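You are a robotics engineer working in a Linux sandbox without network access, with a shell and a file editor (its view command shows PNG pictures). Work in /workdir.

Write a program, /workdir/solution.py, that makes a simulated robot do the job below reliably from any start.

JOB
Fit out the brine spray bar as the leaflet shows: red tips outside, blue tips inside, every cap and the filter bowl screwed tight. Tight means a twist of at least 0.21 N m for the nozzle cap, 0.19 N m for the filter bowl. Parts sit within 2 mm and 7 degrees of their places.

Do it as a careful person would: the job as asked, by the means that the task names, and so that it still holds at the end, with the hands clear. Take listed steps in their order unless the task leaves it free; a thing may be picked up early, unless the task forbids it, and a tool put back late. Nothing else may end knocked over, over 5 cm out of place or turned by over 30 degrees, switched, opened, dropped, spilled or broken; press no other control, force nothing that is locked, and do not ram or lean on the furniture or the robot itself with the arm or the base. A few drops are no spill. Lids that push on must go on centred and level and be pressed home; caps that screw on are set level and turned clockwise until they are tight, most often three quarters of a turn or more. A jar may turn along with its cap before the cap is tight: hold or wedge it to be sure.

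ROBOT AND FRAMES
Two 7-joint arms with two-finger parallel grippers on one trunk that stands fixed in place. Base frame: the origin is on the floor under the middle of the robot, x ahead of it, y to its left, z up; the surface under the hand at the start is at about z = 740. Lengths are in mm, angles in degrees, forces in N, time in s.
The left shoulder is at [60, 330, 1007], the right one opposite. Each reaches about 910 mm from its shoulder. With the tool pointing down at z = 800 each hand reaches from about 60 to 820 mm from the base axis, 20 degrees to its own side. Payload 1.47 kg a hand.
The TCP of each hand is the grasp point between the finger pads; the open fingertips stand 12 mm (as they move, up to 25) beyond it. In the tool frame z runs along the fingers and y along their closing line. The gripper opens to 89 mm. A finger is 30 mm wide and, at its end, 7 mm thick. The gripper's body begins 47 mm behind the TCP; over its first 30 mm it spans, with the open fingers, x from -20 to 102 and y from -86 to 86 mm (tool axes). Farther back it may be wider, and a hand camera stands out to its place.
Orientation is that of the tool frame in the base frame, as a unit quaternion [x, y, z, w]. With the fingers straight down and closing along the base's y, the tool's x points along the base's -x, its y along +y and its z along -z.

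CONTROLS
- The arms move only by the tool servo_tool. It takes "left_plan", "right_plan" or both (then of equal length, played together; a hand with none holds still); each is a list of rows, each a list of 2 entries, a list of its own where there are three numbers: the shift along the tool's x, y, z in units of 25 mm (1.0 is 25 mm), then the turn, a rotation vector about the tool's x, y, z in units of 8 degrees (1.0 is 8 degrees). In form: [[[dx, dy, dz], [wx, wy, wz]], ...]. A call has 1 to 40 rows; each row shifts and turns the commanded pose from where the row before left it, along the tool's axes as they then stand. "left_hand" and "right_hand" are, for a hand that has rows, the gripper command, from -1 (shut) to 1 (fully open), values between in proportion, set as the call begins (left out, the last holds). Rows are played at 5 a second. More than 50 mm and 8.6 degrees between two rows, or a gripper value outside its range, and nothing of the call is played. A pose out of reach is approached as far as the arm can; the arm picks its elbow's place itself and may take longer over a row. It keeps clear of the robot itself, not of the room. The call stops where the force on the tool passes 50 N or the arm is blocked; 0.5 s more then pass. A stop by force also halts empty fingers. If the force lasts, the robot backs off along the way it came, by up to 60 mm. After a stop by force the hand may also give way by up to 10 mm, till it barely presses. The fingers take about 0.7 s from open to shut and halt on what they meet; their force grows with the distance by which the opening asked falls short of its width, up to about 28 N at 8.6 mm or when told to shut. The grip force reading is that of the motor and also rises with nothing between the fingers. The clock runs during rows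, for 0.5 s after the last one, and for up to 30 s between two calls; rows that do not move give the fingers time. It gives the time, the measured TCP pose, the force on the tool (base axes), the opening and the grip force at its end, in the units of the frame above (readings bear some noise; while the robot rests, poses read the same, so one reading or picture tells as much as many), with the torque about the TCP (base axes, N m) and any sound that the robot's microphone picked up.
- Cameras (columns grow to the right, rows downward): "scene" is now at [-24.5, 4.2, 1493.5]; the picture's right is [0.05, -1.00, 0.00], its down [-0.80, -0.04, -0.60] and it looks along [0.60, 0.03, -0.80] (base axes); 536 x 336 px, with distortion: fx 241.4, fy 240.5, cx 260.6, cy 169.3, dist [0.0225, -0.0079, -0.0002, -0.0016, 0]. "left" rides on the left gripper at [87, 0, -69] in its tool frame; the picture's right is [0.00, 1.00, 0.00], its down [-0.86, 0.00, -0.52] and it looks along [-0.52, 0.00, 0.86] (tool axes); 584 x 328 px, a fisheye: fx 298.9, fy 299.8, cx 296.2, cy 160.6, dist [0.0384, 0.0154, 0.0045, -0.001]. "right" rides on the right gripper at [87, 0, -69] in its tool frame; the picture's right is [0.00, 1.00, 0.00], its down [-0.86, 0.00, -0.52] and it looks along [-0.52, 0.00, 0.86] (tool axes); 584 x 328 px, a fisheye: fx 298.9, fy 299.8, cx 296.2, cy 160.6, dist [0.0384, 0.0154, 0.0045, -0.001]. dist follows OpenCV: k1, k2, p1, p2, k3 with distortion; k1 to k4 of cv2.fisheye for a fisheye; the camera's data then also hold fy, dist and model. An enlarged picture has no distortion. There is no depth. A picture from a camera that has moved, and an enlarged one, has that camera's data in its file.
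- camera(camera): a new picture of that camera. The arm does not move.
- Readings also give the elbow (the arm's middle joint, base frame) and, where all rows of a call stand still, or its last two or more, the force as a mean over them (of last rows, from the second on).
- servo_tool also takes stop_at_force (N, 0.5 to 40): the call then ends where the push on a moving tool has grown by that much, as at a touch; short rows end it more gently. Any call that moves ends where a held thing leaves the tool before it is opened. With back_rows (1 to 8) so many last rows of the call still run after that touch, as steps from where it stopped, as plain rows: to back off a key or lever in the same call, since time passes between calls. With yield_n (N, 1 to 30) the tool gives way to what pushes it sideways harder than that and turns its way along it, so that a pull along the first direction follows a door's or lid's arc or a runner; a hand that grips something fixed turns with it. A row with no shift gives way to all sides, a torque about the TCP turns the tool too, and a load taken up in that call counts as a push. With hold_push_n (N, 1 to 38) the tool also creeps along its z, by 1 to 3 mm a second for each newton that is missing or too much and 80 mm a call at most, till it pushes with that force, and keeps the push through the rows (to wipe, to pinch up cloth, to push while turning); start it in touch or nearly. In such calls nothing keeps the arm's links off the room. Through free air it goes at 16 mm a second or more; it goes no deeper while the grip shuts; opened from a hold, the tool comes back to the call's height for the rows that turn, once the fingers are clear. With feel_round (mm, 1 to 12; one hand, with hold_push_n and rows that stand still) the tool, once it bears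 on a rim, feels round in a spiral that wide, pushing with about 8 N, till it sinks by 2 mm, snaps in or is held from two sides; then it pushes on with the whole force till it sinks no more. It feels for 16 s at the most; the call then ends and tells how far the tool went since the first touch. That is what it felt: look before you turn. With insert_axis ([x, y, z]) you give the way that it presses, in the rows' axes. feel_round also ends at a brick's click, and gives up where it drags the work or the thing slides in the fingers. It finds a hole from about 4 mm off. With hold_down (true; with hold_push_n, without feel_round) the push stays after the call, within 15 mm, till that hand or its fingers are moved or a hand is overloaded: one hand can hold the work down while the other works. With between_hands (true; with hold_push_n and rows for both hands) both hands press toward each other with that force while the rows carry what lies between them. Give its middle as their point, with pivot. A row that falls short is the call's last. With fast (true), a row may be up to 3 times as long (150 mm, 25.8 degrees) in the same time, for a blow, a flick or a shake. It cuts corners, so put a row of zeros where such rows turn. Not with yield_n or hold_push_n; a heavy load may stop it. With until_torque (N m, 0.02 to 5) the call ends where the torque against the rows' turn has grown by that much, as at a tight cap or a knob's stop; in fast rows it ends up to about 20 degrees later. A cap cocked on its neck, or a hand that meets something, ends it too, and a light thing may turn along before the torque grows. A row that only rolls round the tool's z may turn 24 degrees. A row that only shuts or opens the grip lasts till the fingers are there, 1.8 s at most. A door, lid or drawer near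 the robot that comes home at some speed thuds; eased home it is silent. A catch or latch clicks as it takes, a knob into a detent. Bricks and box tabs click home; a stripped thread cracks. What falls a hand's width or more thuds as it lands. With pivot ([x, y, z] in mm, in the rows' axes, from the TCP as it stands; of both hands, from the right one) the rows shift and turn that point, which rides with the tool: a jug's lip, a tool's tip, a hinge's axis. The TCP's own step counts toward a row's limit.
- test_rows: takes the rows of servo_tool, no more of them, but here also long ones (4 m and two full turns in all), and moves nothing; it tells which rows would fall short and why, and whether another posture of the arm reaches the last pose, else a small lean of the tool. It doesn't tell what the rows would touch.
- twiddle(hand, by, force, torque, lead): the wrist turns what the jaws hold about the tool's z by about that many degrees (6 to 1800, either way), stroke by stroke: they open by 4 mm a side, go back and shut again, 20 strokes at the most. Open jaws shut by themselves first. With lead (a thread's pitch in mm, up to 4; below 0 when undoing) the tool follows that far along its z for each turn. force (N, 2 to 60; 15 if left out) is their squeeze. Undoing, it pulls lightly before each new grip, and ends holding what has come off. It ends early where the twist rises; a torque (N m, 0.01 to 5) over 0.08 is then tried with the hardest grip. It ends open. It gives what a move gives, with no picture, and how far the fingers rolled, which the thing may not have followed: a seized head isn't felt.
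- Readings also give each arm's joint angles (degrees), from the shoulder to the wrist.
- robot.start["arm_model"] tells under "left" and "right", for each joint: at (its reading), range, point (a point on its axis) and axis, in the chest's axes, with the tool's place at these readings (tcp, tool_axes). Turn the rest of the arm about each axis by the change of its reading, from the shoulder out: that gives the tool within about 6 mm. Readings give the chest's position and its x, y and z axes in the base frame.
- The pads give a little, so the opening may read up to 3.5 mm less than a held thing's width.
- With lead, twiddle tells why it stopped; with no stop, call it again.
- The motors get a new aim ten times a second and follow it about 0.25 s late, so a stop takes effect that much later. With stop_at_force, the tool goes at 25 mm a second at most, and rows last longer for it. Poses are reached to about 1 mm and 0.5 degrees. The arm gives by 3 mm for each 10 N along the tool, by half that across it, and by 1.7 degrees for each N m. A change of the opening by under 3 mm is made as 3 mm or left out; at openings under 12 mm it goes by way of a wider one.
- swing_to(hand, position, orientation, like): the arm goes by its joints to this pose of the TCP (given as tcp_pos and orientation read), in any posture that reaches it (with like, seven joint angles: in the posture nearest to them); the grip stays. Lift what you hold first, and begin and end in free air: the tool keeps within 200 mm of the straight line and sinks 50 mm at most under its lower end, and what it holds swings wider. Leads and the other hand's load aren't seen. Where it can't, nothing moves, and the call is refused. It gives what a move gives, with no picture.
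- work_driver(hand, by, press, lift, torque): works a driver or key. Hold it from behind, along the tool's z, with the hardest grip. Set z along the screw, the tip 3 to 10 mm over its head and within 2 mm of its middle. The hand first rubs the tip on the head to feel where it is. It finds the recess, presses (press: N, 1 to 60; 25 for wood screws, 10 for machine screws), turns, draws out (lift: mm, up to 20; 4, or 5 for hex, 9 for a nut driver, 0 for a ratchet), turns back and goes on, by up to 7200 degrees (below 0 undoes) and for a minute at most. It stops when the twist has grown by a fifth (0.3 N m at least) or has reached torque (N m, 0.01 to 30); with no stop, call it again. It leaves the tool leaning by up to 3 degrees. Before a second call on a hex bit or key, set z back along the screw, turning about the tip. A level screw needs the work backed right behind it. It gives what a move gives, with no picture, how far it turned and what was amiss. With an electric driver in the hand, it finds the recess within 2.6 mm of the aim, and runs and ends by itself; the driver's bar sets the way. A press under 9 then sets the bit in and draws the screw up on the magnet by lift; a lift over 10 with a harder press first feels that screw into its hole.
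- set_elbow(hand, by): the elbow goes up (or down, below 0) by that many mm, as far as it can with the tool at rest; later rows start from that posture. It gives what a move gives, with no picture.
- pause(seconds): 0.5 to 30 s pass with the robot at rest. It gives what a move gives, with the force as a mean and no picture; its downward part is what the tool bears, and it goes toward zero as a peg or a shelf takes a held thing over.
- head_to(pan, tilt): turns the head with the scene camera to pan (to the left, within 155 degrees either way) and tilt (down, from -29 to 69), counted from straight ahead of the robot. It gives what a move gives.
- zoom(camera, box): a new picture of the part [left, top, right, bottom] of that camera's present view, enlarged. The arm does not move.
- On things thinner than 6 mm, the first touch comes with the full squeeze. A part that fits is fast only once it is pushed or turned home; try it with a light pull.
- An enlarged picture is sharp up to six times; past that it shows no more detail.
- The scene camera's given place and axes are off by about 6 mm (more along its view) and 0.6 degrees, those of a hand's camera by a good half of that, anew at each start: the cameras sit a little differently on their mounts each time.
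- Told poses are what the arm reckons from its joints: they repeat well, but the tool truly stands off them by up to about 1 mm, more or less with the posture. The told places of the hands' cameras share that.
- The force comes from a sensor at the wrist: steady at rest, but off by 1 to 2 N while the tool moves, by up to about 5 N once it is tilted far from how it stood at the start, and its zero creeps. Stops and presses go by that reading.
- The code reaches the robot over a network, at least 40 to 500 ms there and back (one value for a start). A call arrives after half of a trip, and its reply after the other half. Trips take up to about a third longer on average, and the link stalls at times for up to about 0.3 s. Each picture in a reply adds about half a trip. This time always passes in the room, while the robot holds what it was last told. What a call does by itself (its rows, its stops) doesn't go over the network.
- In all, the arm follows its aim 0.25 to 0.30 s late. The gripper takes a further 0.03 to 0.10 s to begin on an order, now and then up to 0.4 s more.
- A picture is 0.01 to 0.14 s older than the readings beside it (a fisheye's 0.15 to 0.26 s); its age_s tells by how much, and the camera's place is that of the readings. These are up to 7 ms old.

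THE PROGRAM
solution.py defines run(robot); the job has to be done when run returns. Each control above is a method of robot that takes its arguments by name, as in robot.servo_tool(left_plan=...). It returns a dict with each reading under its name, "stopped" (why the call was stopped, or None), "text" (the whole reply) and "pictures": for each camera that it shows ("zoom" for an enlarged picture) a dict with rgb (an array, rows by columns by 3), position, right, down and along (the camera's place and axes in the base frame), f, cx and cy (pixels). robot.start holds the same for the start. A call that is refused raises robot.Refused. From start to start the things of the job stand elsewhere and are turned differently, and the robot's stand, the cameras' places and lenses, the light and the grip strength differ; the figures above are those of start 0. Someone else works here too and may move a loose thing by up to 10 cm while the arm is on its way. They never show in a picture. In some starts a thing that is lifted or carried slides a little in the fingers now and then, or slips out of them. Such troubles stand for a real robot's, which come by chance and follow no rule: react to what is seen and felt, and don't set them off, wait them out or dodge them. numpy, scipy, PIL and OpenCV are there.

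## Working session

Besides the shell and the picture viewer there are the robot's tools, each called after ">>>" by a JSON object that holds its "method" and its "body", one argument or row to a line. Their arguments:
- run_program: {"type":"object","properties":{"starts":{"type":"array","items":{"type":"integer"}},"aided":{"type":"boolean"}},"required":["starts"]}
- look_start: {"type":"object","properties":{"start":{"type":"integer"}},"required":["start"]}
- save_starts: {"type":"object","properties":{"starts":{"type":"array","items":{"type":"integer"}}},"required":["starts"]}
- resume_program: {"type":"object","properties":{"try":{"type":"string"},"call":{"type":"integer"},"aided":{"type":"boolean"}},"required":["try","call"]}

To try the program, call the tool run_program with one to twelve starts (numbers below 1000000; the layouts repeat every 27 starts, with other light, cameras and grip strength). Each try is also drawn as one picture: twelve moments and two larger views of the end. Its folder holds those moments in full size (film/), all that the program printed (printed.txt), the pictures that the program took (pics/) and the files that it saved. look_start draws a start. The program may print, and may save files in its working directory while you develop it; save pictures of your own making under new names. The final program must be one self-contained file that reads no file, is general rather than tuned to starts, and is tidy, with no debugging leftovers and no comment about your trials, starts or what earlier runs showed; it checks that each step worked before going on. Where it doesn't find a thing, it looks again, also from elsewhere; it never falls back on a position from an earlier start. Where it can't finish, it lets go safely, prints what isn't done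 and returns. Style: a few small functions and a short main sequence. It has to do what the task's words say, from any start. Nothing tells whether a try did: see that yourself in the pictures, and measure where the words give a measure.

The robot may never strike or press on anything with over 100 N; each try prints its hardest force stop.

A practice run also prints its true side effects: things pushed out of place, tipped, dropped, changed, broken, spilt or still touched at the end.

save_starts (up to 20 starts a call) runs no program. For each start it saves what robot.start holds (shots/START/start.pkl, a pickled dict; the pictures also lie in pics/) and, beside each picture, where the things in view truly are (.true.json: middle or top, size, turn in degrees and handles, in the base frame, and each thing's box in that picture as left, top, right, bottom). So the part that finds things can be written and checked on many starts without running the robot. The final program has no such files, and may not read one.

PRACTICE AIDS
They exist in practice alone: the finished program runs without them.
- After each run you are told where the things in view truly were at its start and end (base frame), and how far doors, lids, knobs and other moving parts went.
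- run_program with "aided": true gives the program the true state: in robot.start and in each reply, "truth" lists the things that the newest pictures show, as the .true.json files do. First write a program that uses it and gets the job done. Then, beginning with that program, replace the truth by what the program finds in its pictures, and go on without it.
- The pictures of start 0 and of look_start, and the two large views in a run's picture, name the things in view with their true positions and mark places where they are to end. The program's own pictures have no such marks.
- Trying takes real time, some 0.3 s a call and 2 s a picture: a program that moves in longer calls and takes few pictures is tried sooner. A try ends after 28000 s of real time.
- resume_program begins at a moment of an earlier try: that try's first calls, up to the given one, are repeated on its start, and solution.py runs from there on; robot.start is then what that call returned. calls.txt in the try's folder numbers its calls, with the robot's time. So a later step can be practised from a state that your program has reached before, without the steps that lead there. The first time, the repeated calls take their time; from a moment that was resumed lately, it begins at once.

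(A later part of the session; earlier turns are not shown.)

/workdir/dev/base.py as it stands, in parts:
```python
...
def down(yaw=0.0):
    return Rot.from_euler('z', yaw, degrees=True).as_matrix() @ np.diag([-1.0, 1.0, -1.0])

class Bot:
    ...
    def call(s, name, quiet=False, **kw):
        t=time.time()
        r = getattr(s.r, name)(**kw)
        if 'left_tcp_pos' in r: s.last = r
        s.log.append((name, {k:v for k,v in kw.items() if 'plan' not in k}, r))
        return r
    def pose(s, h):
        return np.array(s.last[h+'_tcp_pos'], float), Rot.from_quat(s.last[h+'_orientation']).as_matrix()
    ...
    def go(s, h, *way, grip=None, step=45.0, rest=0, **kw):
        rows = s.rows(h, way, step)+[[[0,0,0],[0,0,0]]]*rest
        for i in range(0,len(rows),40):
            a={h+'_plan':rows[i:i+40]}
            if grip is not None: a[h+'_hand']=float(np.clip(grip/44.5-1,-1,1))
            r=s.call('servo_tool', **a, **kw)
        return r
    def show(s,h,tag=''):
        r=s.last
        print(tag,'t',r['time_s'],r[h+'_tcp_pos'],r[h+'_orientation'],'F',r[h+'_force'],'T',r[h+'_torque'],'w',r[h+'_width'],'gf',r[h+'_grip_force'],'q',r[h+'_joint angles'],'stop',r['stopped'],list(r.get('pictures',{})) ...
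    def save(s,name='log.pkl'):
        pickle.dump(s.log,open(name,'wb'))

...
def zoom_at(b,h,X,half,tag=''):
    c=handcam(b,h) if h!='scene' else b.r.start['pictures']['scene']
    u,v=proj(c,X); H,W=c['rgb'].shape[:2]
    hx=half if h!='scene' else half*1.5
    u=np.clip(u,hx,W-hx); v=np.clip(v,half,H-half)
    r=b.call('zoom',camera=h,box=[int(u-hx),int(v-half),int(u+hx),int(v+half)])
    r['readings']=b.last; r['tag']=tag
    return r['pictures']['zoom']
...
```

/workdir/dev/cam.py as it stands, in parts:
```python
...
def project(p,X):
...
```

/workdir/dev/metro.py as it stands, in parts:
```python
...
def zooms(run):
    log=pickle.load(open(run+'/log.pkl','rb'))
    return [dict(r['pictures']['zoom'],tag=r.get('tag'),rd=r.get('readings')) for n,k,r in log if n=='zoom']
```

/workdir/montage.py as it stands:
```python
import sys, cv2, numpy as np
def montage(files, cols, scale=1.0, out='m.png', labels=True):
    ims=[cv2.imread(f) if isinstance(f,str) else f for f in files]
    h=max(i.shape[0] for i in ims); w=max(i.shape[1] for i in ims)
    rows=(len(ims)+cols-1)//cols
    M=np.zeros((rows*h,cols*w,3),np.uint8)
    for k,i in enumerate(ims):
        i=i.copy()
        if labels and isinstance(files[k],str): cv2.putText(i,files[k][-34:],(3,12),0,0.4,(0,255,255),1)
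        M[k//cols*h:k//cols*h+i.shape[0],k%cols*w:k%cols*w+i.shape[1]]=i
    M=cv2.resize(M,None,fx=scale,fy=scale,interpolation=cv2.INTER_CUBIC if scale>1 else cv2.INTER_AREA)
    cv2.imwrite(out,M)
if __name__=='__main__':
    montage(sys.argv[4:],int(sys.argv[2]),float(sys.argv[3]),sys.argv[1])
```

```bash
cd /workdir; cat > dev/e4.py <<'EOF'
def run(robot):
    b=Bot(robot); h='left'; rng=np.random.default_rng(0)
    st={'c':np.zeros(3),'R':down(0)}
    def sh(tag):
        p,R=b.pose(h); print(tag,'cmd',st['c'].round(2),'err',(p-P-st['c']).round(2),np.degrees(Rot.from_matrix(R@st['R'].T).as_rotvec()).round(2),b.last[h+'_joint angles'][2])
    def raw(*ds,**kw):
        R=st['R']; st['c']=st['c']+np.sum(ds,axis=0)
        b.call('servo_tool',left_plan=[[(R.T@np.array(d)/25).tolist(),[0,0,0]] for d in ds],**kw)
    P=np.array([560,60,900.]); O=[0,0,0]
    b.go(h,(P,down(0)),grip=20,rest=3); sh('go')
    for d in (2.3,-2.6,3.3,-3.7,4.5,-4.2,2.9,-2.5): raw([d,0,0]); sh('x')
    for d in (2.3,-2.6,3.3,-3.7,4.5,-4.2,2.9,-2.5): raw([0,d,0]); sh('y')
    for i in range(10):
        e=rng.uniform(-.5,.5,3); raw([3,3,3],np.array([-3,-3,-3])+e); sh('outback')
    for i in range(10):
        e=rng.uniform(-.5,.5,3); raw([3,3,3],O,np.array([-3,-3,-3])+e,O,O); sh('outback rest')
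    for i in range(6):
        raw([0,0,-6]); sh('down6')
    raw([0,0,36]); sh('up')
    b.go(h,(b.pose(h)[0],down(45)),rest=3); st['R']=down(45); sh('yaw45')
    for i in range(8): raw([0.25,0,0]); sh('x.25')
    for i in range(8):
        b.call('servo_tool',left_plan=[[[0,0,0],[0,0.15/8,0]]]); sh('turn .15')
EOF
cat dev/base.py dev/e4.py > solution.py
```

```text
(no output)
```

>>> {"method": "run_program", "body": {
  "starts": [0]
}}

```text
start 0: the program ran to its end; ended at 65 s after 61 calls; force stops 0; side effects: none; picture: runs/006_start0/film.png
truly, at the start (base frame, mm): tip strainer middle [635.0, 181.0, 754.0], turned 34.0 degrees; red spray tip middle [379.0, 20.0, 749.0], turned 159.0 degrees; tip strainer middle [662.0, 4.0, 754.0], turned -173.0 degrees; blue spray tip middle [468.0, -294.0, 749.0], turned -24.0 degrees; tip strainer middle [580.0, -23.0, 754.0], turned -102.0 degrees; blue spray tip middle [420.0, 6.0, 749.0], turned -18.0 degrees; tip strainer middle [515.0, -2.0, 754.0], turned -176.0 degrees; red spray tip middle [373.0, -152.0, 749.0], turned 180.0 degrees; filter screen middle [680.0, -55.0, 770.0], turned 82.0 degrees; nozzle cap middle [412.0, 195.0, 748.0], turned -174.0 degrees; nozzle cap middle [582.0, 281.0, 748.0], turned -59.0 degrees; nozzle cap middle [646.0, -205.0, 748.0], turned 155.0 degrees; nozzle cap middle [396.0, -202.0, 748.0], turned 135.0 degrees; filter bowl middle [486.0, 343.0, 765.0], turned -37.0 degrees; strainer block middle [490.0, 120.0, 749.0], turned -90.0 degrees
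truly, at the end (base frame, mm): tip strainer middle [635.0, 181.0, 754.0], turned 34.0 degrees; red spray tip middle [379.0, 20.0, 749.0], turned 159.0 degrees; tip strainer middle [662.0, 4.0, 754.0], turned -173.0 degrees; blue spray tip middle [468.0, -294.0, 749.0], turned -24.0 degrees; tip strainer middle [580.0, -23.0, 754.0], turned -102.0 degrees; blue spray tip middle [420.0, 6.0, 749.0], turned -18.0 degrees; tip strainer middle [515.0, -2.0, 754.0], turned -176.0 degrees; red spray tip middle [373.0, -152.0, 749.0], turned 180.0 degrees; filter screen middle [680.0, -55.0, 770.0], turned 82.0 degrees; nozzle cap middle [412.0, 195.0, 748.0], turned -174.0 degrees; nozzle cap middle [582.0, 281.0, 748.0], turned -59.0 degrees; nozzle cap middle [646.0, -205.0, 748.0], turned 155.0 degrees; nozzle cap middle [396.0, -202.0, 748.0], turned 135.0 degrees; filter bowl middle [486.0, 343.0, 765.0], turned -37.0 degrees; strainer block middle [490.0, 120.0, 749.0], turned -90.0 degrees; leaflet middle [863.0, 18.0, 873.0], turned -77.0 degrees
k rest cmd [ 0.5   1.06 -0.2 ] err [-0.1   0.24  0.3 ] [0.   0.23 0.  ] -12.6
outback rest cmd [ 0.6   0.9  -0.31] err [0.   0.5  0.41] [0.   0.23 0.  ] -12.5
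outback rest cmd [ 0.99  0.63 -0.19] err [-0.39  0.17  0.29] [0.   0.23 0.  ] -12.3
outback rest cmd [0.57 0.96 0.1 ] err [0.23 0.04 0.1 ] [0.   0.11 0.  ] -12.2
outback rest cmd [ 0.31  1.34 -0.34] err [-0.31 -0.04  0.14] [0.   0.23 0.  ] -12.1
outback rest cmd [ 0.15  0.99 -0.39] err [-0.15  0.51  0.19] [0.11 0.23 0.  ] -12.0
outback rest cmd [ 0.44  0.72 -0.84] err [-0.04  0.18 -0.16] [0.11 0.23 0.  ] -11.9
down6 cmd [ 0.44  0.72 -6.84] err [ 0.16 -0.12 -0.36] [0.11 0.23 0.  ] -11.7
down6 cmd [  0.44   0.72 -12.84] err [-0.04 -0.22  0.34] [0.   0.11 0.  ] -11.6
down6 cmd [  0.44   0.72 -18.84] err [-0.14  0.08 -0.46] [0.11 0.23 0.  ] -11.4
down6 cmd [  0.44   0.72 -24.84] err [-0.34  0.08  0.54] [0.   0.23 0.  ] -11.3
down6 cmd [  0.44   0.72 -30.84] err [-0.24 -0.02  0.14] [0.11 0.23 0.  ] -11.2
down6 cmd [  0.44   0.72 -36.84] err [-0.24 -0.22 -0.06] [0.   0.23 0.  ] -11.0
up cmd [ 0.44  0.72 -0.84] err [-0.34  0.58 -0.16] [0.   0.23 0.  ] -10.9
yaw45 cmd [ 0.44  0.72 -0.84] err [-0.04  0.68  0.04] [-0.02 -0.26  0.03] -18.7
x.25 cmd [ 0.69  0.72 -0.84] err [-0.19  0.68  0.04] [-0.02 -0.26  0.03] -18.7
x.25 cmd [ 0.94  0.72 -0.84] err [-0.44  0.68  0.04] [-0.02 -0.26  0.03] -18.7
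x.25 cmd [ 1.19  0.72 -0.84] err [ 0.41  0.68 -0.26] [-0.02 -0.26  0.03] -18.6
x.25 cmd [ 1.44  0.72 -0.84] err [ 0.16  0.58 -0.06] [-0.02 -0.26  0.03] -18.6
x.25 cmd [ 1.69  0.72 -0.84] err [-0.19  0.58 -0.06] [-0.02 -0.26  0.03] -18.6
x.25 cmd [ 1.94  0.72 -0.84] err [-0.44  0.58 -0.06] [-0.02 -0.26  0.03] -18.6
x.25 cmd [ 2.19  0.72 -0.84] err [ 0.21  0.78 -0.16] [-0.02 -0.26  0.03] -18.6
x.25 cmd [ 2.44  0.72 -0.84] err [-0.04  0.78  0.04] [-0.02 -0.26  0.03] -18.6
turn .15 cmd [ 2.44  0.72 -0.84] err [-0.04  0.78 -0.06] [-0.02 -0.26  0.03] -18.6
turn .15 cmd [ 2.44  0.72 -0.84] err [-0.04  0.78  0.04] [-0.02 -0.26  0.03] -18.6
turn .15 cmd [ 2.44  0.72 -0.84] err [ 0.16 -0.42 -0.06] [-0.09  0.21  0.03] -18.5
turn .15 cmd [ 2.44  0.72 -0.84] err [ 0.16 -0.22 -0.26] [-0.45  0.19  0.03] -18.4
turn .15 cmd [ 2.44  0.72 -0.84] err [ 0.16 -0.22 -0.06] [-0.55  0.14  0.03] -18.4
turn .15 cmd [ 2.44  0.72 -0.84] err [ 0.16 -0.32 -0.16] [-0.55  0.14  0.03] -18.4
turn .15 cmd [ 2.44  0.72 -0.84] err [ 0.26 -0.32  0.04] [-0.56  0.76  0.03] -18.2
turn .15 cmd [ 2.44  0.72 -0.84] err [ 0.26 -0.22 -0.16] [-0.56  0.76  0.03] -18.3
```

```bash
cd /workdir; d=$(ls -d runs/* | tail -1); head -32 $d/printed.txt
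```

```text
go cmd [0. 0. 0.] err [0.  0.3 0.2] [0.   0.23 0.  ] -12.2
x cmd [2.3 0.  0. ] err [-0.4  0.3  0.1] [0.11 0.23 0.  ] -12.1
x cmd [-0.3  0.   0. ] err [0.2 0.2 0.1] [0.   0.11 0.  ] -12.1
x cmd [3. 0. 0.] err [0.1 0.5 0.1] [0.   0.23 0.  ] -12.1
x cmd [-0.7  0.   0. ] err [-0.2  0.4  0.3] [0.   0.11 0.  ] -12.0
x cmd [3.8 0.  0. ] err [-0.2  0.3  0.1] [0.11 0.23 0.  ] -11.9
x cmd [-0.4  0.   0. ] err [-0.2 -0.1  0.4] [0.   0.11 0.  ] -11.9
x cmd [2.5 0.  0. ] err [0.1 0.2 0. ] [0.11 0.23 0.  ] -11.8
x cmd [-0.  0.  0.] err [ 0.   0.1 -0.1] [0.   0.11 0.  ] -11.8
y cmd [-0.   2.3  0. ] err [ 0.2 -0.1  0.3] [0.   0.11 0.  ] -11.8
y cmd [-0.  -0.3  0. ] err [0.2 0.4 0.4] [0.11 0.23 0.  ] -11.7
y cmd [-0.  3.  0.] err [0.2 0.4 0.3] [0.   0.11 0.  ] -11.8
y cmd [-0.  -0.7  0. ] err [0.  0.5 0.2] [0.11 0.23 0.  ] -11.7
y cmd [-0.   3.8  0. ] err [0.1 0.1 0.1] [0.   0.11 0.  ] -11.7
y cmd [-0.  -0.4  0. ] err [-0.2 -0.3  0. ] [0.11 0.23 0.  ] -11.5
y cmd [-0.   2.5  0. ] err [-0.1  0.4  0.1] [0.   0.11 0.  ] -11.6
y cmd [-0. -0.  0.] err [-0.2  0.6  0. ] [0.11 0.23 0.  ] -11.5
outback cmd [ 0.14 -0.23 -0.46] err [-0.24 -0.27  0.36] [0.11 0.23 0.  ] -11.4
outback cmd [-0.35  0.08 -0.05] err [-0.55 -0.28 -0.15] [0.   0.23 0.  ] -11.3
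outback cmd [-0.24  0.31 -0.  ] err [-0.56 -0.01  0.3 ] [0.   0.11 0.  ] -11.2
outback cmd [ 0.2   0.63 -0.5 ] err [ 0.1  -0.23  0.1 ] [0.11 0.23 0.  ] -11.2
outback cmd [ 0.55  0.16 -0.27] err [-0.15 -0.16  0.47] [0.   0.11 0.  ] -11.0
outback cmd [ 0.23  0.53 -0.23] err [0.27 0.57 0.13] [0.   0.11 0.  ] -11.0
outback cmd [ 0.03  0.45 -0.7 ] err [-0.23  0.85 -0.8 ] [0.11 0.23 0.  ] -10.9
outback cmd [-0.35  0.62 -0.55] err [0.15 0.28 0.05] [0.11 0.23 0.  ] -10.8
outback cmd [-0.23  0.5  -0.06] err [0.03 0.4  0.26] [0.   0.11 0.  ] -10.7
outback cmd [0.25 0.69 0.09] err [-0.45  0.31 -0.19] [0.   0.23 0.  ] -10.7
outback rest cmd [ 0.44  0.58 -0.27] err [0.26 0.62 0.17] [0.   0.23 0.  ] -10.6
outback rest cmd [ 0.66  0.6  -0.46] err [ 0.14  0.6  -0.24] [0.11 0.23 0.  ] -12.8
outback rest cmd [ 0.64  0.99 -0.03] err [-0.34  0.21  0.13] [0.   0.23 0.  ] -12.7
outback rest cmd [ 0.5   1.06 -0.2 ] err [-0.1   0.24  0.3 ] [0.   0.23 0.  ] -12.6
outback rest cmd [ 0.6   0.9  -0.31] err [0.   0.5  0.41] [0.   0.23 0.  ] -12.5
```

```bash
cd /workdir; cat > dev/e5.py <<'EOF'
def run(robot):
    b=Bot(robot)
    def still(): b.call('pause',seconds=0.7)
    T=robot.start['truth']
    blk=[t for t in T if 'block' in t['name']][0]['centre']
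    for h,s in (('left',1),('right',-1)):
        p,R=b.pose(h)
        P=np.array([blk[0]-110,s*190,880])
        b.go(h,(P+[0,0,100],down(0)),(P,None))
        for w in (89,55,20):
            b.go(h,(P,down(0)),grip=w,rest=4); still(); b.show(h)
            p,R=b.pose(h)
            if w>40:
                for k in (-1,1): zoom_at(b,h,p+R@[0,k*(w/2+3),8],65,f'finger {h}')
            else: zoom_at(b,h,p+R@[0,0,15],70,f'finger {h}')
        b.go(h,(P+[0,s*100,150],down(0)),grip=89)
    seen=set()
    for t in sorted(T,key=lambda t:t['centre'][0]):
        c=np.array(t['centre']); h='left' if c[1]>0 else 'right'; s=1 if h=='left' else -1
        if t['name'] in seen or t['name'] in('leaflet','strainer block') or c[0]>690 or abs(c[1])>345: continue
        seen.add(t['name']); big=max(t['size'])>50
        for d in ([0,0,130],[50,0,130],[-40,0,105]):
            q=np.array([c[0],c[1],740])+d+[0,0,20*big]
            b.go(h,(b.pose(h)[0]*[1,1,0]+[0,0,q[2]+20],None),(q,down(0))); still()
            zoom_at(b,h,c,90 if big else 50,t['name']+' '+h)
        b.call('camera',camera=h)
        b.go(h,([blk[0]-100,s*300,1000],down(0)))
    b.log.append(('truth',{},T))
    b.save()
EOF
cat dev/base.py dev/e5.py > solution.py
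```

```text
(no output)
```

>>> {"method": "run_program", "body": {
  "starts": [0,7,11,5],
  "aided": true
}}

```text
start 0: the program ran to its end; ended at 100 s after 92 calls; force stops 0; side effects: none; picture: runs/007_start0/film.png
truly, at the start (base frame, mm): tip strainer middle [635.0, 181.0, 754.0], turned 34.0 degrees; red spray tip middle [379.0, 20.0, 749.0], turned 159.0 degrees; tip strainer middle [662.0, 4.0, 754.0], turned -173.0 degrees; blue spray tip middle [468.0, -294.0, 749.0], turned -24.0 degrees; tip strainer middle [580.0, -23.0, 754.0], turned -102.0 degrees; blue spray tip middle [420.0, 6.0, 749.0], turned -18.0 degrees; tip strainer middle [515.0, -2.0, 754.0], turned -176.0 degrees; red spray tip middle [373.0, -152.0, 749.0], turned 180.0 degrees; filter screen middle [680.0, -55.0, 770.0], turned 82.0 degrees; nozzle cap middle [412.0, 195.0, 748.0], turned -174.0 degrees; nozzle cap middle [582.0, 281.0, 748.0], turned -59.0 degrees; nozzle cap middle [646.0, -205.0, 748.0], turned 155.0 degrees; nozzle cap middle [396.0, -202.0, 748.0], turned 135.0 degrees; filter bowl middle [486.0, 343.0, 765.0], turned -37.0 degrees; strainer block middle [490.0, 120.0, 749.0], turned -90.0 degrees
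truly, at the end (base frame, mm): red spray tip middle [379.0, 20.0, 749.0], turned 159.0 degrees; tip strainer middle [662.0, 4.0, 754.0], turned -173.0 degrees; blue spray tip middle [468.0, -294.0, 749.0], turned -24.0 degrees; tip strainer middle [580.0, -23.0, 754.0], turned -102.0 degrees; blue spray tip middle [420.0, 6.0, 749.0], turned -18.0 degrees; tip strainer middle [515.0, -2.0, 754.0], turned -176.0 degrees; red spray tip middle [373.0, -152.0, 749.0], turned 180.0 degrees; filter screen middle [680.0, -55.0, 770.0], turned 82.0 degrees; nozzle cap middle [412.0, 195.0, 748.0], turned -174.0 degrees; nozzle cap middle [582.0, 281.0, 748.0], turned -59.0 degrees; nozzle cap middle [646.0, -205.0, 748.0], turned 155.0 degrees; nozzle cap middle [396.0, -202.0, 748.0], turned 135.0 degrees; filter bowl middle [486.0, 343.0, 765.0], turned -37.0 degrees; strainer block middle [490.0, 120.0, 749.0], turned -90.0 degrees
 t 4.6 [380.4, 189.9, 880.5] [0.0, 1.0, 0.0, 0.0] F [-0.1, 0.0, 0.1] T [0.0, -0.02, 0.01] w 88.9 gf 0.0 q [38.5, -16.5, -14.8, 148.7, -5.6, 47.5, -152.0] stop None []
 t 8.1 [380.3, 190.0, 879.5] [-0.004, 1.0, 0.0, 0.0] F [0.2, 0.0, 0.1] T [-0.01, 0.03, 0.01] w 54.9 gf 0.1 q [38.4, -16.4, -14.8, 148.8, -5.6, 47.3, -151.5] stop None []
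 t 11.3 [379.3, 190.7, 880.5] [0.001, 1.0, 0.0, -0.001] F [0.0, -0.1, 0.0] T [0.02, 0.0, 0.0] w 20.0 gf 0.1 q [38.4, -16.8, -14.8, 149.0, -5.7, 47.5, -152.0] stop None []
 t 17.8 [379.8, -189.9, 880.3] [-0.001, 1.0, 0.003, -0.001] F [-0.1, -0.3, 0.2] T [0.05, -0.02, -0.01] w 88.9 gf 0.0 q [70.7, -23.3, -46.9, 148.2, -21.6, 50.1, -139.7] stop None []
 t 21.0 [380.0, -190.6, 879.5] [0.004, 1.0, -0.001, 0.0] F [0.3, 0.2, 0.0] T [-0.02, 0.04, 0.0] w 54.9 gf 0.0 q [70.6, -22.9, -46.6, 148.2, -21.7, 50.2, -139.0] stop None []
 t 24.2 [380.0, -189.5, 880.4] [-0.001, 1.0, -0.001, 0.0] F [-0.3, 0.1, -0.3] T [-0.01, -0.05, 0.0] w 20.0 gf 0.1 q [70.7, -22.9, -46.6, 148.0, -21.7, 50.3, -139.3] stop None []

start 7: the program ran to its end; ended at 93 s after 81 calls; force stops 0; side effects: none; picture: runs/007_start7/film.png
truly, at the start (base frame, mm): tip strainer middle [644.0, -32.0, 754.0], turned -131.0 degrees; red spray tip middle [642.0, -411.0, 749.0], turned -146.0 degrees; tip strainer middle [375.0, -19.0, 754.0], turned 70.0 degrees; blue spray tip middle [605.0, -340.0, 749.0], turned -75.0 degrees; tip strainer middle [563.0, -68.0, 754.0], turned 140.0 degrees; blue spray tip middle [568.0, -361.0, 749.0], turned -20.0 degrees; tip strainer middle [444.0, -294.0, 754.0], turned 83.0 degrees; red spray tip middle [442.0, -429.0, 749.0], turned 104.0 degrees; filter screen middle [382.0, 238.0, 770.0], turned -82.0 degrees; nozzle cap middle [664.0, 286.0, 748.0], turned 43.0 degrees; nozzle cap middle [579.0, 223.0, 748.0], turned -101.0 degrees; nozzle cap middle [468.0, -344.0, 748.0], turned -9.0 degrees; nozzle cap middle [525.0, -119.0, 748.0], turned 175.0 degrees; filter bowl middle [475.0, -200.0, 765.0], turned 99.0 degrees; strainer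 block middle [490.0, 70.0, 749.0], turned -90.0 degrees
truly, at the end (base frame, mm): tip strainer middle [644.0, -32.0, 754.0], turned -131.0 degrees; red spray tip middle [642.0, -411.0, 749.0], turned -146.0 degrees; tip strainer middle [375.0, -19.0, 754.0], turned 70.0 degrees; blue spray tip middle [605.0, -340.0, 749.0], turned -75.0 degrees; tip strainer middle [563.0, -68.0, 754.0], turned 140.0 degrees; blue spray tip middle [568.0, -361.0, 749.0], turned -20.0 degrees; tip strainer middle [444.0, -294.0, 754.0], turned 83.0 degrees; red spray tip middle [442.0, -429.0, 749.0], turned 104.0 degrees; filter screen middle [382.0, 238.0, 770.0], turned -82.0 degrees; nozzle cap middle [664.0, 286.0, 748.0], turned 43.0 degrees; nozzle cap middle [579.0, 223.0, 748.0], turned -101.0 degrees; nozzle cap middle [468.0, -344.0, 748.0], turned -9.0 degrees; nozzle cap middle [525.0, -119.0, 748.0], turned 175.0 degrees; filter bowl middle [475.0, -200.0, 765.0], turned 99.0 degrees; strainer block middle [490.0, 70.0, 749.0], turned -90.0 degrees
 t 5.2 [380.3, 189.7, 880.6] [0.001, 1.0, 0.0, 0.0] F [0.2, 0.0, -0.3] T [0.0, 0.02, 0.0] w 88.9 gf 0.1 q [28.4, -16.1, -4.7, 148.8, -1.8, 47.2, -155.0] stop None []
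 t 9.0 [380.3, 189.6, 879.8] [-0.003, 1.0, 0.0, 0.0] F [0.1, 0.0, -0.1] T [-0.01, 0.01, 0.01] w 54.9 gf 0.2 q [28.3, -16.0, -4.6, 148.9, -1.8, 47.0, -154.5] stop None []
 t 12.7 [380.3, 189.6, 879.8] [0.001, 1.0, 0.0, 0.0] F [0.2, -0.1, -0.2] T [0.01, 0.02, 0.0] w 19.9 gf 0.1 q [28.4, -16.0, -4.7, 148.9, -1.8, 47.0, -155.0] stop None []
 t 20.1 [380.1, -190.4, 879.9] [0.0, 1.0, 0.0, 0.0] F [0.0, 0.0, 0.0] T [-0.01, 0.0, 0.0] w 88.9 gf 0.0 q [69.2, -22.5, -45.4, 148.2, -20.8, 49.9, -140.1] stop None []
 t 24.3 [380.0, -190.4, 880.9] [0.0, 1.0, 0.0, 0.0] F [0.1, 0.0, 0.1] T [-0.01, 0.02, 0.0] w 54.9 gf 0.2 q [69.2, -22.6, -45.3, 148.1, -20.8, 50.1, -140.0] stop None []
 t 28.2 [380.2, -189.4, 879.9] [0.0, 1.0, 0.0, 0.0] F [0.1, 0.0, 0.0] T [0.0, 0.01, 0.0] w 19.9 gf 0.0 q [69.3, -22.3, -45.3, 148.2, -20.7, 49.8, -140.0] stop None []

start 11: the program ran to its end; ended at 114 s after 92 calls; force stops 0; side effects: none; picture: runs/007_start11/film.png
truly, at the start (base frame, mm): tip strainer middle [633.0, 267.0, 754.0], turned -168.0 degrees; red spray tip middle [650.0, 168.0, 749.0], turned -37.0 degrees; tip strainer middle [492.0, 154.0, 754.0], turned 160.0 degrees; blue spray tip middle [378.0, 21.0, 749.0], turned -159.0 degrees; tip strainer middle [380.0, -28.0, 754.0], turned 175.0 degrees; blue spray tip middle [388.0, -133.0, 749.0], turned -45.0 degrees; tip strainer middle [614.0, -199.0, 754.0], turned -14.0 degrees; red spray tip middle [322.0, 8.0, 749.0], turned -24.0 degrees; filter screen middle [616.0, 24.0, 770.0], turned 54.0 degrees; nozzle cap middle [547.0, 235.0, 748.0], turned 17.0 degrees; nozzle cap middle [367.0, 215.0, 748.0], turned -20.0 degrees; nozzle cap middle [481.0, -154.0, 748.0], turned -114.0 degrees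; nozzle cap middle [499.0, -98.0, 748.0], turned -177.0 degrees; filter bowl middle [384.0, 343.0, 765.0], turned -72.0 degrees; strainer block middle [440.0, 170.0, 749.0], turned -90.0 degrees; leaflet middle [759.0, -78.0, 873.0], turned -92.0 degrees
truly, at the end (base frame, mm): tip strainer middle [633.0, 267.0, 754.0], turned -168.0 degrees; red spray tip middle [650.0, 168.0, 749.0], turned -37.0 degrees; tip strainer middle [492.0, 154.0, 754.0], turned 160.0 degrees; blue spray tip middle [378.0, 21.0, 749.0], turned -159.0 degrees; tip strainer middle [380.0, -28.0, 754.0], turned 175.0 degrees; blue spray tip middle [388.0, -133.0, 749.0], turned -45.0 degrees; tip strainer middle [614.0, -199.0, 754.0], turned -14.0 degrees; red spray tip middle [322.0, 8.0, 749.0], turned -24.0 degrees; filter screen middle [616.0, 24.0, 770.0], turned 54.0 degrees; nozzle cap middle [547.0, 235.0, 748.0], turned 17.0 degrees; nozzle cap middle [367.0, 215.0, 748.0], turned -20.0 degrees; nozzle cap middle [481.0, -154.0, 748.0], turned -114.0 degrees; nozzle cap middle [499.0, -98.0, 748.0], turned -177.0 degrees; filter bowl middle [384.0, 343.0, 765.0], turned -72.0 degrees; strainer block middle [440.0, 170.0, 749.0], turned -90.0 degrees
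 t 4.9 [330.6, 189.7, 879.5] [0.001, 1.0, 0.0, 0.0] F [0.0, -0.1, 0.1] T [0.02, 0.0, 0.0] w 88.9 gf 0.1 q [38.9, -26.2, -11.7, 156.8, -6.8, 49.1, -147.3] stop None []
 t 8.5 [330.7, 189.6, 880.6] [-0.004, 1.0, 0.0, 0.0] F [-0.1, -0.1, 0.0] T [0.01, -0.01, 0.0] w 54.9 gf 0.1 q [38.8, -26.3, -11.6, 156.7, -6.8, 49.3, -146.8] stop None []
 t 12.1 [329.6, 190.3, 879.8] [0.001, 1.0, 0.0, 0.0] F [0.0, 0.0, 0.3] T [0.0, 0.01, 0.0] w 20.0 gf 0.0 q [38.8, -26.5, -11.7, 157.0, -6.9, 49.3, -147.3] stop None []
 t 19.1 [329.8, -189.5, 880.4] [0.0, 1.0, 0.0, 0.001] F [0.0, -0.1, 0.0] T [0.0, 0.02, 0.0] w 88.9 gf 0.1 q [73.3, -36.2, -45.9, 155.4, -30.9, 55.7, -127.8] stop None []
 t 22.6 [330.9, -190.3, 880.5] [0.0, 1.0, 0.0, 0.001] F [0.3, -0.1, -0.1] T [0.0, 0.05, 0.01] w 54.9 gf 0.1 q [73.3, -36.1, -46.1, 155.3, -30.9, 55.7, -128.1] stop None []
 t 26.2 [329.8, -189.6, 879.4] [0.0, 1.0, 0.0, 0.001] F [0.1, 0.0, 0.1] T [-0.01, 0.02, 0.0] w 20.0 gf 0.0 q [73.3, -36.0, -46.0, 155.5, -30.9, 55.4, -127.9] stop None []

start 5: the program ran to its end; ended at 96 s after 81 calls; force stops 0; side effects: none; picture: runs/007_start5/film.png
truly, at the start (base frame, mm): tip strainer middle [547.0, 318.0, 754.0], turned 90.0 degrees; red spray tip middle [458.0, 124.0, 749.0], turned -176.0 degrees; tip strainer middle [584.0, 385.0, 754.0], turned -132.0 degrees; blue spray tip middle [583.0, -36.0, 749.0], turned -7.0 degrees; tip strainer middle [588.0, 245.0, 754.0], turned -128.0 degrees; blue spray tip middle [519.0, -165.0, 749.0], turned -119.0 degrees; tip strainer middle [578.0, -153.0, 754.0], turned 142.0 degrees; red spray tip middle [467.0, -117.0, 749.0], turned -81.0 degrees; filter screen middle [431.0, -13.0, 770.0], turned -74.0 degrees; nozzle cap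 middle [485.0, 206.0, 748.0], turned -95.0 degrees; nozzle cap middle [475.0, 71.0, 748.0], turned 77.0 degrees; nozzle cap middle [702.0, -141.0, 748.0], turned -103.0 degrees; nozzle cap middle [586.0, -321.0, 748.0], turned 30.0 degrees; filter bowl middle [693.0, 168.0, 765.0], turned 127.0 degrees; strainer block middle [540.0, 120.0, 749.0], turned -90.0 degrees
truly, at the end (base frame, mm): tip strainer middle [547.0, 318.0, 754.0], turned 90.0 degrees; red spray tip middle [458.0, 124.0, 749.0], turned -176.0 degrees; tip strainer middle [584.0, 385.0, 754.0], turned -132.0 degrees; blue spray tip middle [583.0, -36.0, 749.0], turned -7.0 degrees; tip strainer middle [588.0, 245.0, 754.0], turned -128.0 degrees; blue spray tip middle [519.0, -165.0, 749.0], turned -119.0 degrees; tip strainer middle [578.0, -153.0, 754.0], turned 142.0 degrees; red spray tip middle [467.0, -117.0, 749.0], turned -81.0 degrees; filter screen middle [431.0, -13.0, 770.0], turned -74.0 degrees; nozzle cap middle [485.0, 206.0, 748.0], turned -95.0 degrees; nozzle cap middle [475.0, 71.0, 748.0], turned 77.0 degrees; nozzle cap middle [702.0, -141.0, 748.0], turned -103.0 degrees; nozzle cap middle [586.0, -321.0, 748.0], turned 30.0 degrees; filter bowl middle [693.0, 168.0, 765.0], turned 127.0 degrees; strainer block middle [540.0, 120.0, 749.0], turned -90.0 degrees
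 t 4.9 [429.7, 189.9, 880.0] [0.0, 1.0, 0.0, 0.001] F [0.1, 0.2, -0.5] T [-0.03, 0.02, 0.0] w 88.8 gf 0.1 q [37.5, -7.4, -16.6, 140.2, -2.9, 46.9, -157.1] stop None []
 t 8.3 [429.7, 189.9, 880.0] [0.0, 1.0, 0.0, 0.001] F [0.0, 0.3, -0.4] T [-0.04, 0.01, 0.0] w 54.8 gf 0.0 q [37.5, -7.4, -16.6, 140.2, -2.9, 46.9, -157.1] stop None []
 t 11.7 [430.7, 190.0, 880.1] [0.0, 1.0, -0.001, -0.004] F [0.3, 0.7, 0.3] T [-0.11, 0.05, 0.0] w 20.0 gf 0.1 q [37.5, -6.9, -16.8, 139.6, -2.4, 47.4, -157.5] stop None []
 t 18.6 [430.7, -190.9, 880.1] [0.001, 1.0, 0.0, 0.001] F [-0.1, 0.0, 0.1] T [0.01, -0.03, 0.0] w 88.8 gf 0.1 q [87.6, -16.9, -65.8, 139.3, -20.4, 49.5, -143.5] stop None []
 t 22.0 [429.7, -189.8, 879.9] [-0.004, 1.0, 0.0, 0.001] F [0.0, -0.1, 0.0] T [0.01, -0.01, 0.0] w 54.8 gf 0.0 q [87.6, -17.0, -65.6, 139.5, -20.6, 49.6, -143.7] stop None []
 t 25.4 [429.9, -189.7, 880.1] [0.001, 1.0, 0.0, -0.003] F [-0.1, -0.3, 0.0] T [0.04, -0.02, 0.0] w 20.0 gf 0.2 q [88.1, -16.5, -66.1, 139.0, -19.7, 50.0, -143.9] stop None []
```

```bash
cd /workdir; ls runs
```

```text
002_start10
003_start0
004_start0
005_start0
006_start0
007_start0
007_start11
007_start5
007_start7
```

```bash
cd /workdir; python3 - <<'EOF'
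import sys; sys.path.insert(0,'dev')
from metro import *
ims=[]
for s in (0,7,11,5):
    Z=[p for p in zooms(f'runs/007_start{s}') if not p['tag'].startswith('finger')]
    print(s,[p['tag'] for p in Z][::3])
    if s in(0,):
        ims+=[p['rgb'][:,:,::-1] for p in Z]
montage(ims,6,0.5,'v/a.png')
ims=[]
for s in (7,11,5):
    Z=[p for p in zooms(f'runs/007_start{s}') if not p['tag'].startswith('finger')]
    Z=sorted(Z[2::3],key=lambda p:p['tag'])
    ims+=[p['rgb'][:,:,::-1] for p in Z]+[np.zeros((584,584,3),np.uint8)]*(6-len(Z))
montage(ims,6,0.5,'v/b.png')
EOF
```

```text
0 ['red spray tip right', 'nozzle cap right', 'blue spray tip left', 'filter bowl left', 'tip strainer right', 'filter screen right']
7 ['tip strainer right', 'filter screen left', 'nozzle cap right', 'filter bowl right', 'blue spray tip right']
11 ['red spray tip left', 'nozzle cap left', 'blue spray tip left', 'tip strainer right', 'filter bowl left', 'filter screen left']
5 ['filter screen right', 'red spray tip left', 'nozzle cap left', 'blue spray tip right', 'tip strainer left']
```

View /workdir/v/a.png

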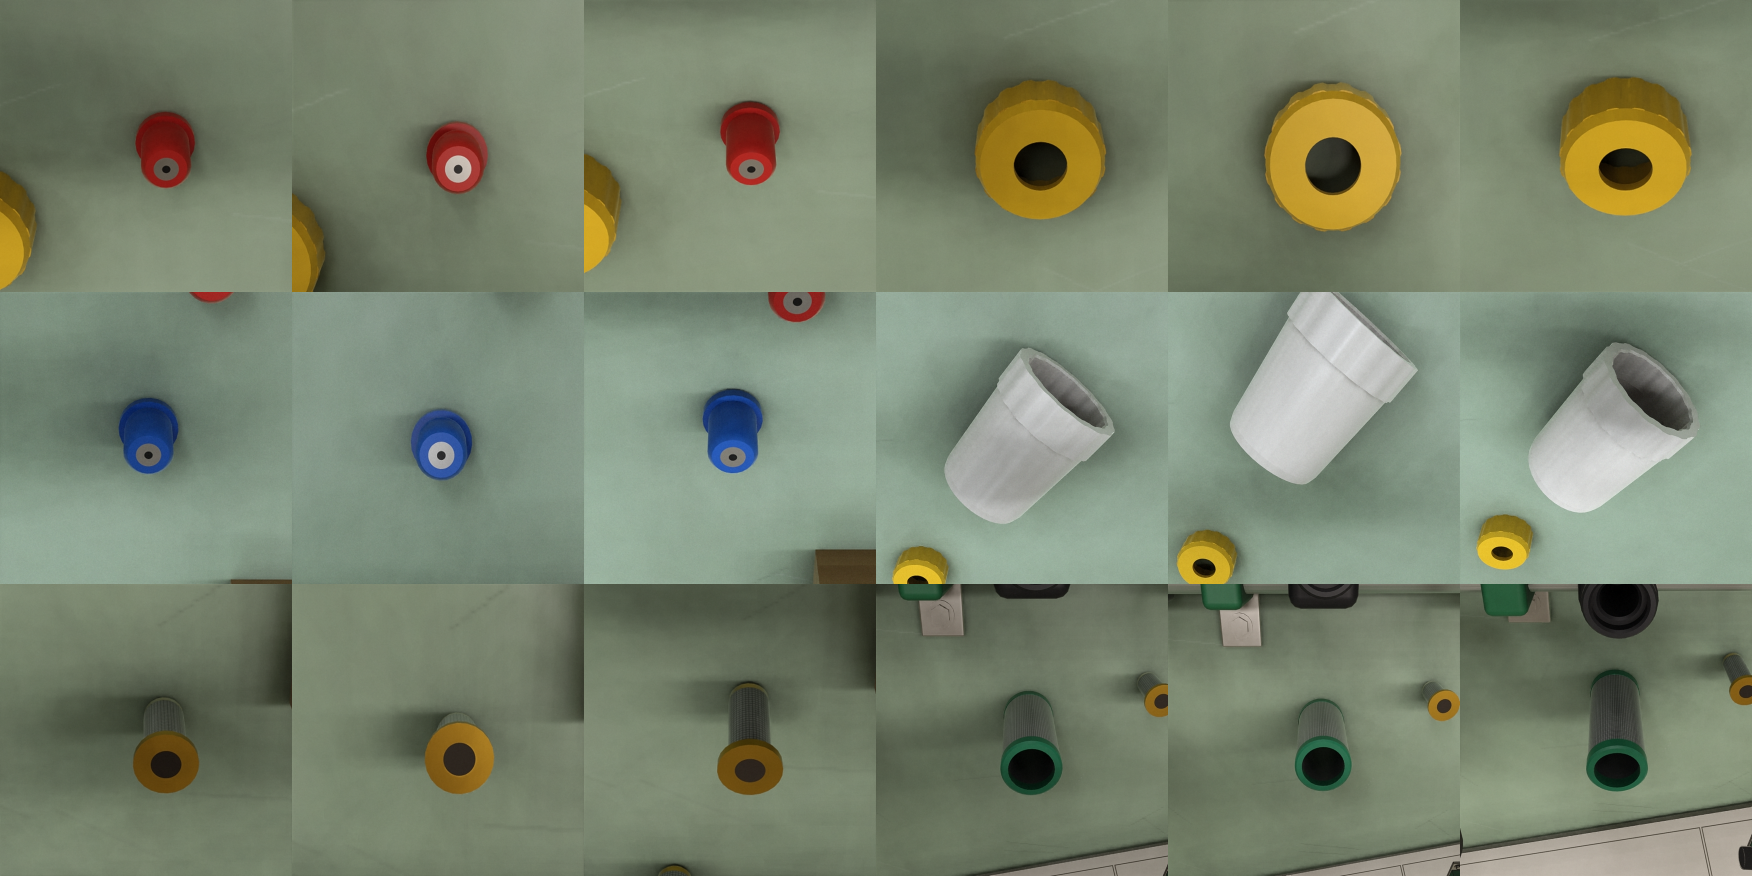

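View /workdir/v/b.png

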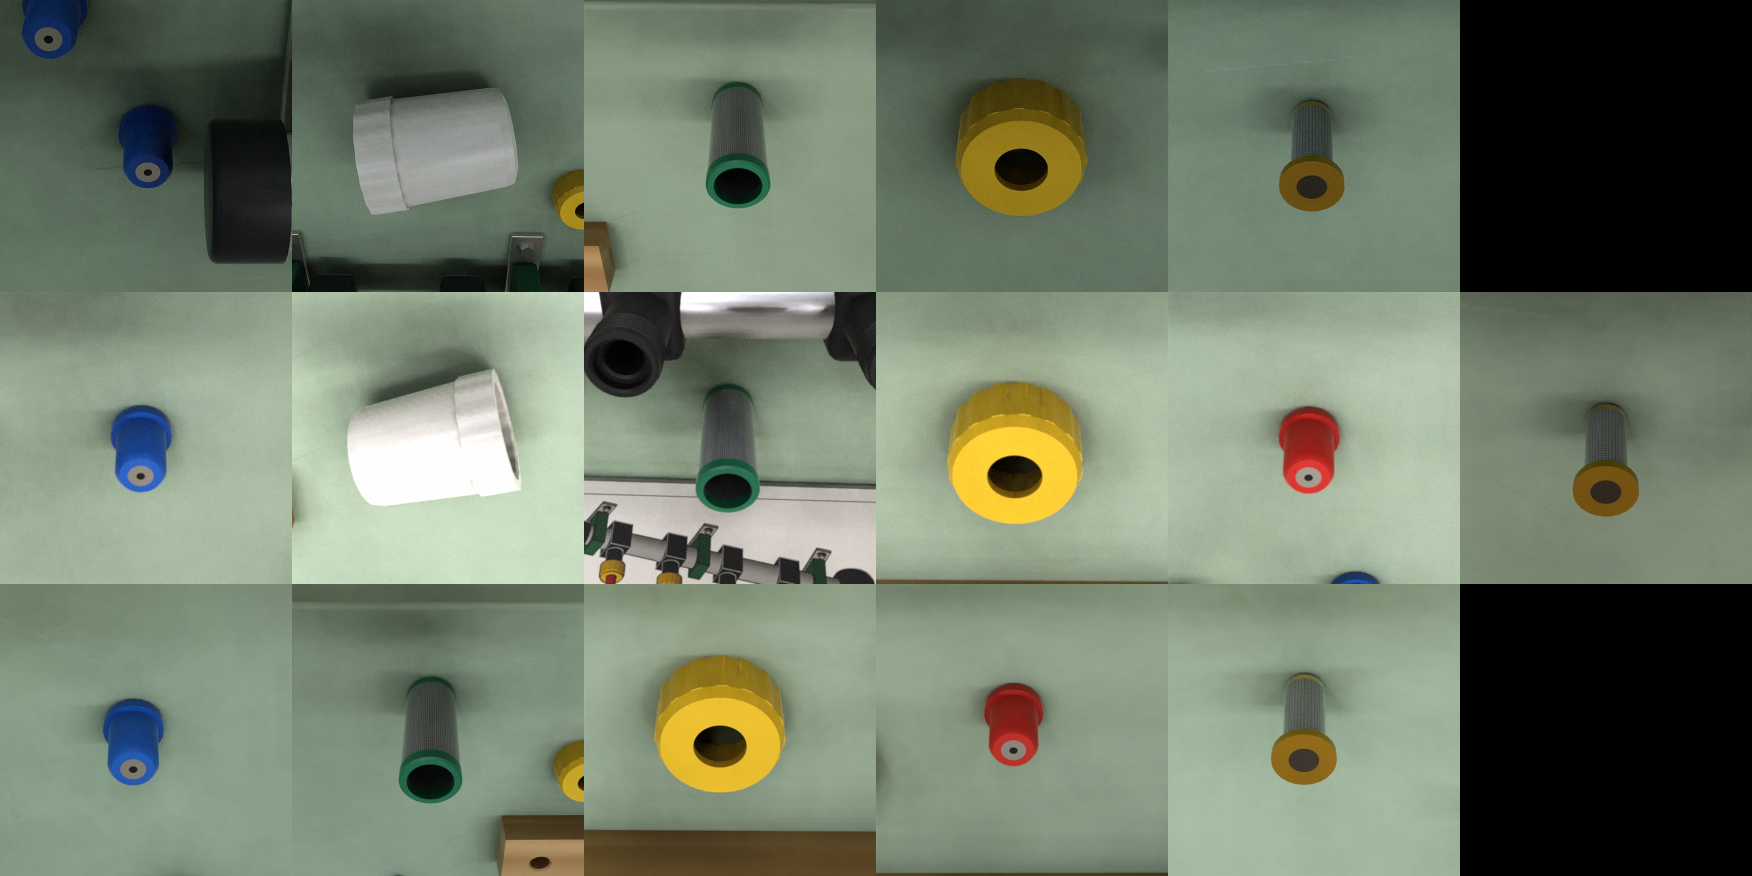

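```bash
cd /workdir; cat > dev/m2.py <<'EOF'
from metro import *
def tipz(w): return 59.098+55*np.sqrt(1-((w/2-9)/55)**2)+61-150
def toolcam(p):
    h=p['tag'].split()[-1]; q=dict(p)
    # camera in the tool frame, nominal mount
    a=np.array([-0.5157,0,0.8568]); a/=np.linalg.norm(a)
    q['position']=np.array([87.3,0,-69.5]); q['right']=np.array([0,1.,0]); q['along']=a; q['down']=np.cross(a,q['right']); q['w']=p['rd'][h+'_width']
    return q
if __name__=='__main__':
    ims=[];M=[]
    for s in (0,7,11,5):
        for p in zooms(f'runs/007_start{s}'):
            h=p['tag'].split()[-1]; R=Rot.from_quat(p['rd'][h+'_orientation']).as_matrix()
            M.append(np.r_[R.T@(p['position']-p['rd'][h+'_tcp_pos']),R.T@p['along'],R.T@p['right']])
    print(np.mean(M,0).round(4),np.std(M,0).round(4))
    for p in zooms('runs/007_start0')[:5]+zooms('runs/007_start7')[5:6]:
        q=toolcam(p); w=q['w']; z=tipz(w); im=(255*(p['rgb'][:,:,::-1]/255)**.6).astype(np.uint8).copy()
        for s in (-1,1):
            for a,b in [((16,w/2+7,z-25),(16,w/2+7,z)),((16,w/2+7,z),(16,w/2+2,z)),((15,w/2,z-1.5),(-15,w/2,z-1.5)),((-15,w/2,z-1.5),(-15,w/2,z-35)),((15,w/2,z-1.5),(15,w/2,z-35))]:
                u=project(q,np.array([a,b])*[1,s,1]); cv2.line(im,tuple(u[0].astype(int)),tuple(u[1].astype(int)),(0,0,255),1)
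        ims.append(im)
    montage(ims,3,1,'v/a.png')
EOF
python3 dev/m2.py
```

```text
[ 8.67616e+01  2.48000e-01 -6.93844e+01 -5.17200e-01 -1.00000e-04
  8.55900e-01  6.00000e-04  1.00000e+00  5.00000e-04] [8.117e-01 3.598e-01 2.532e-01 1.000e-03 8.000e-04 6.000e-04 8.000e-04
 0.000e+00 9.000e-04]
```

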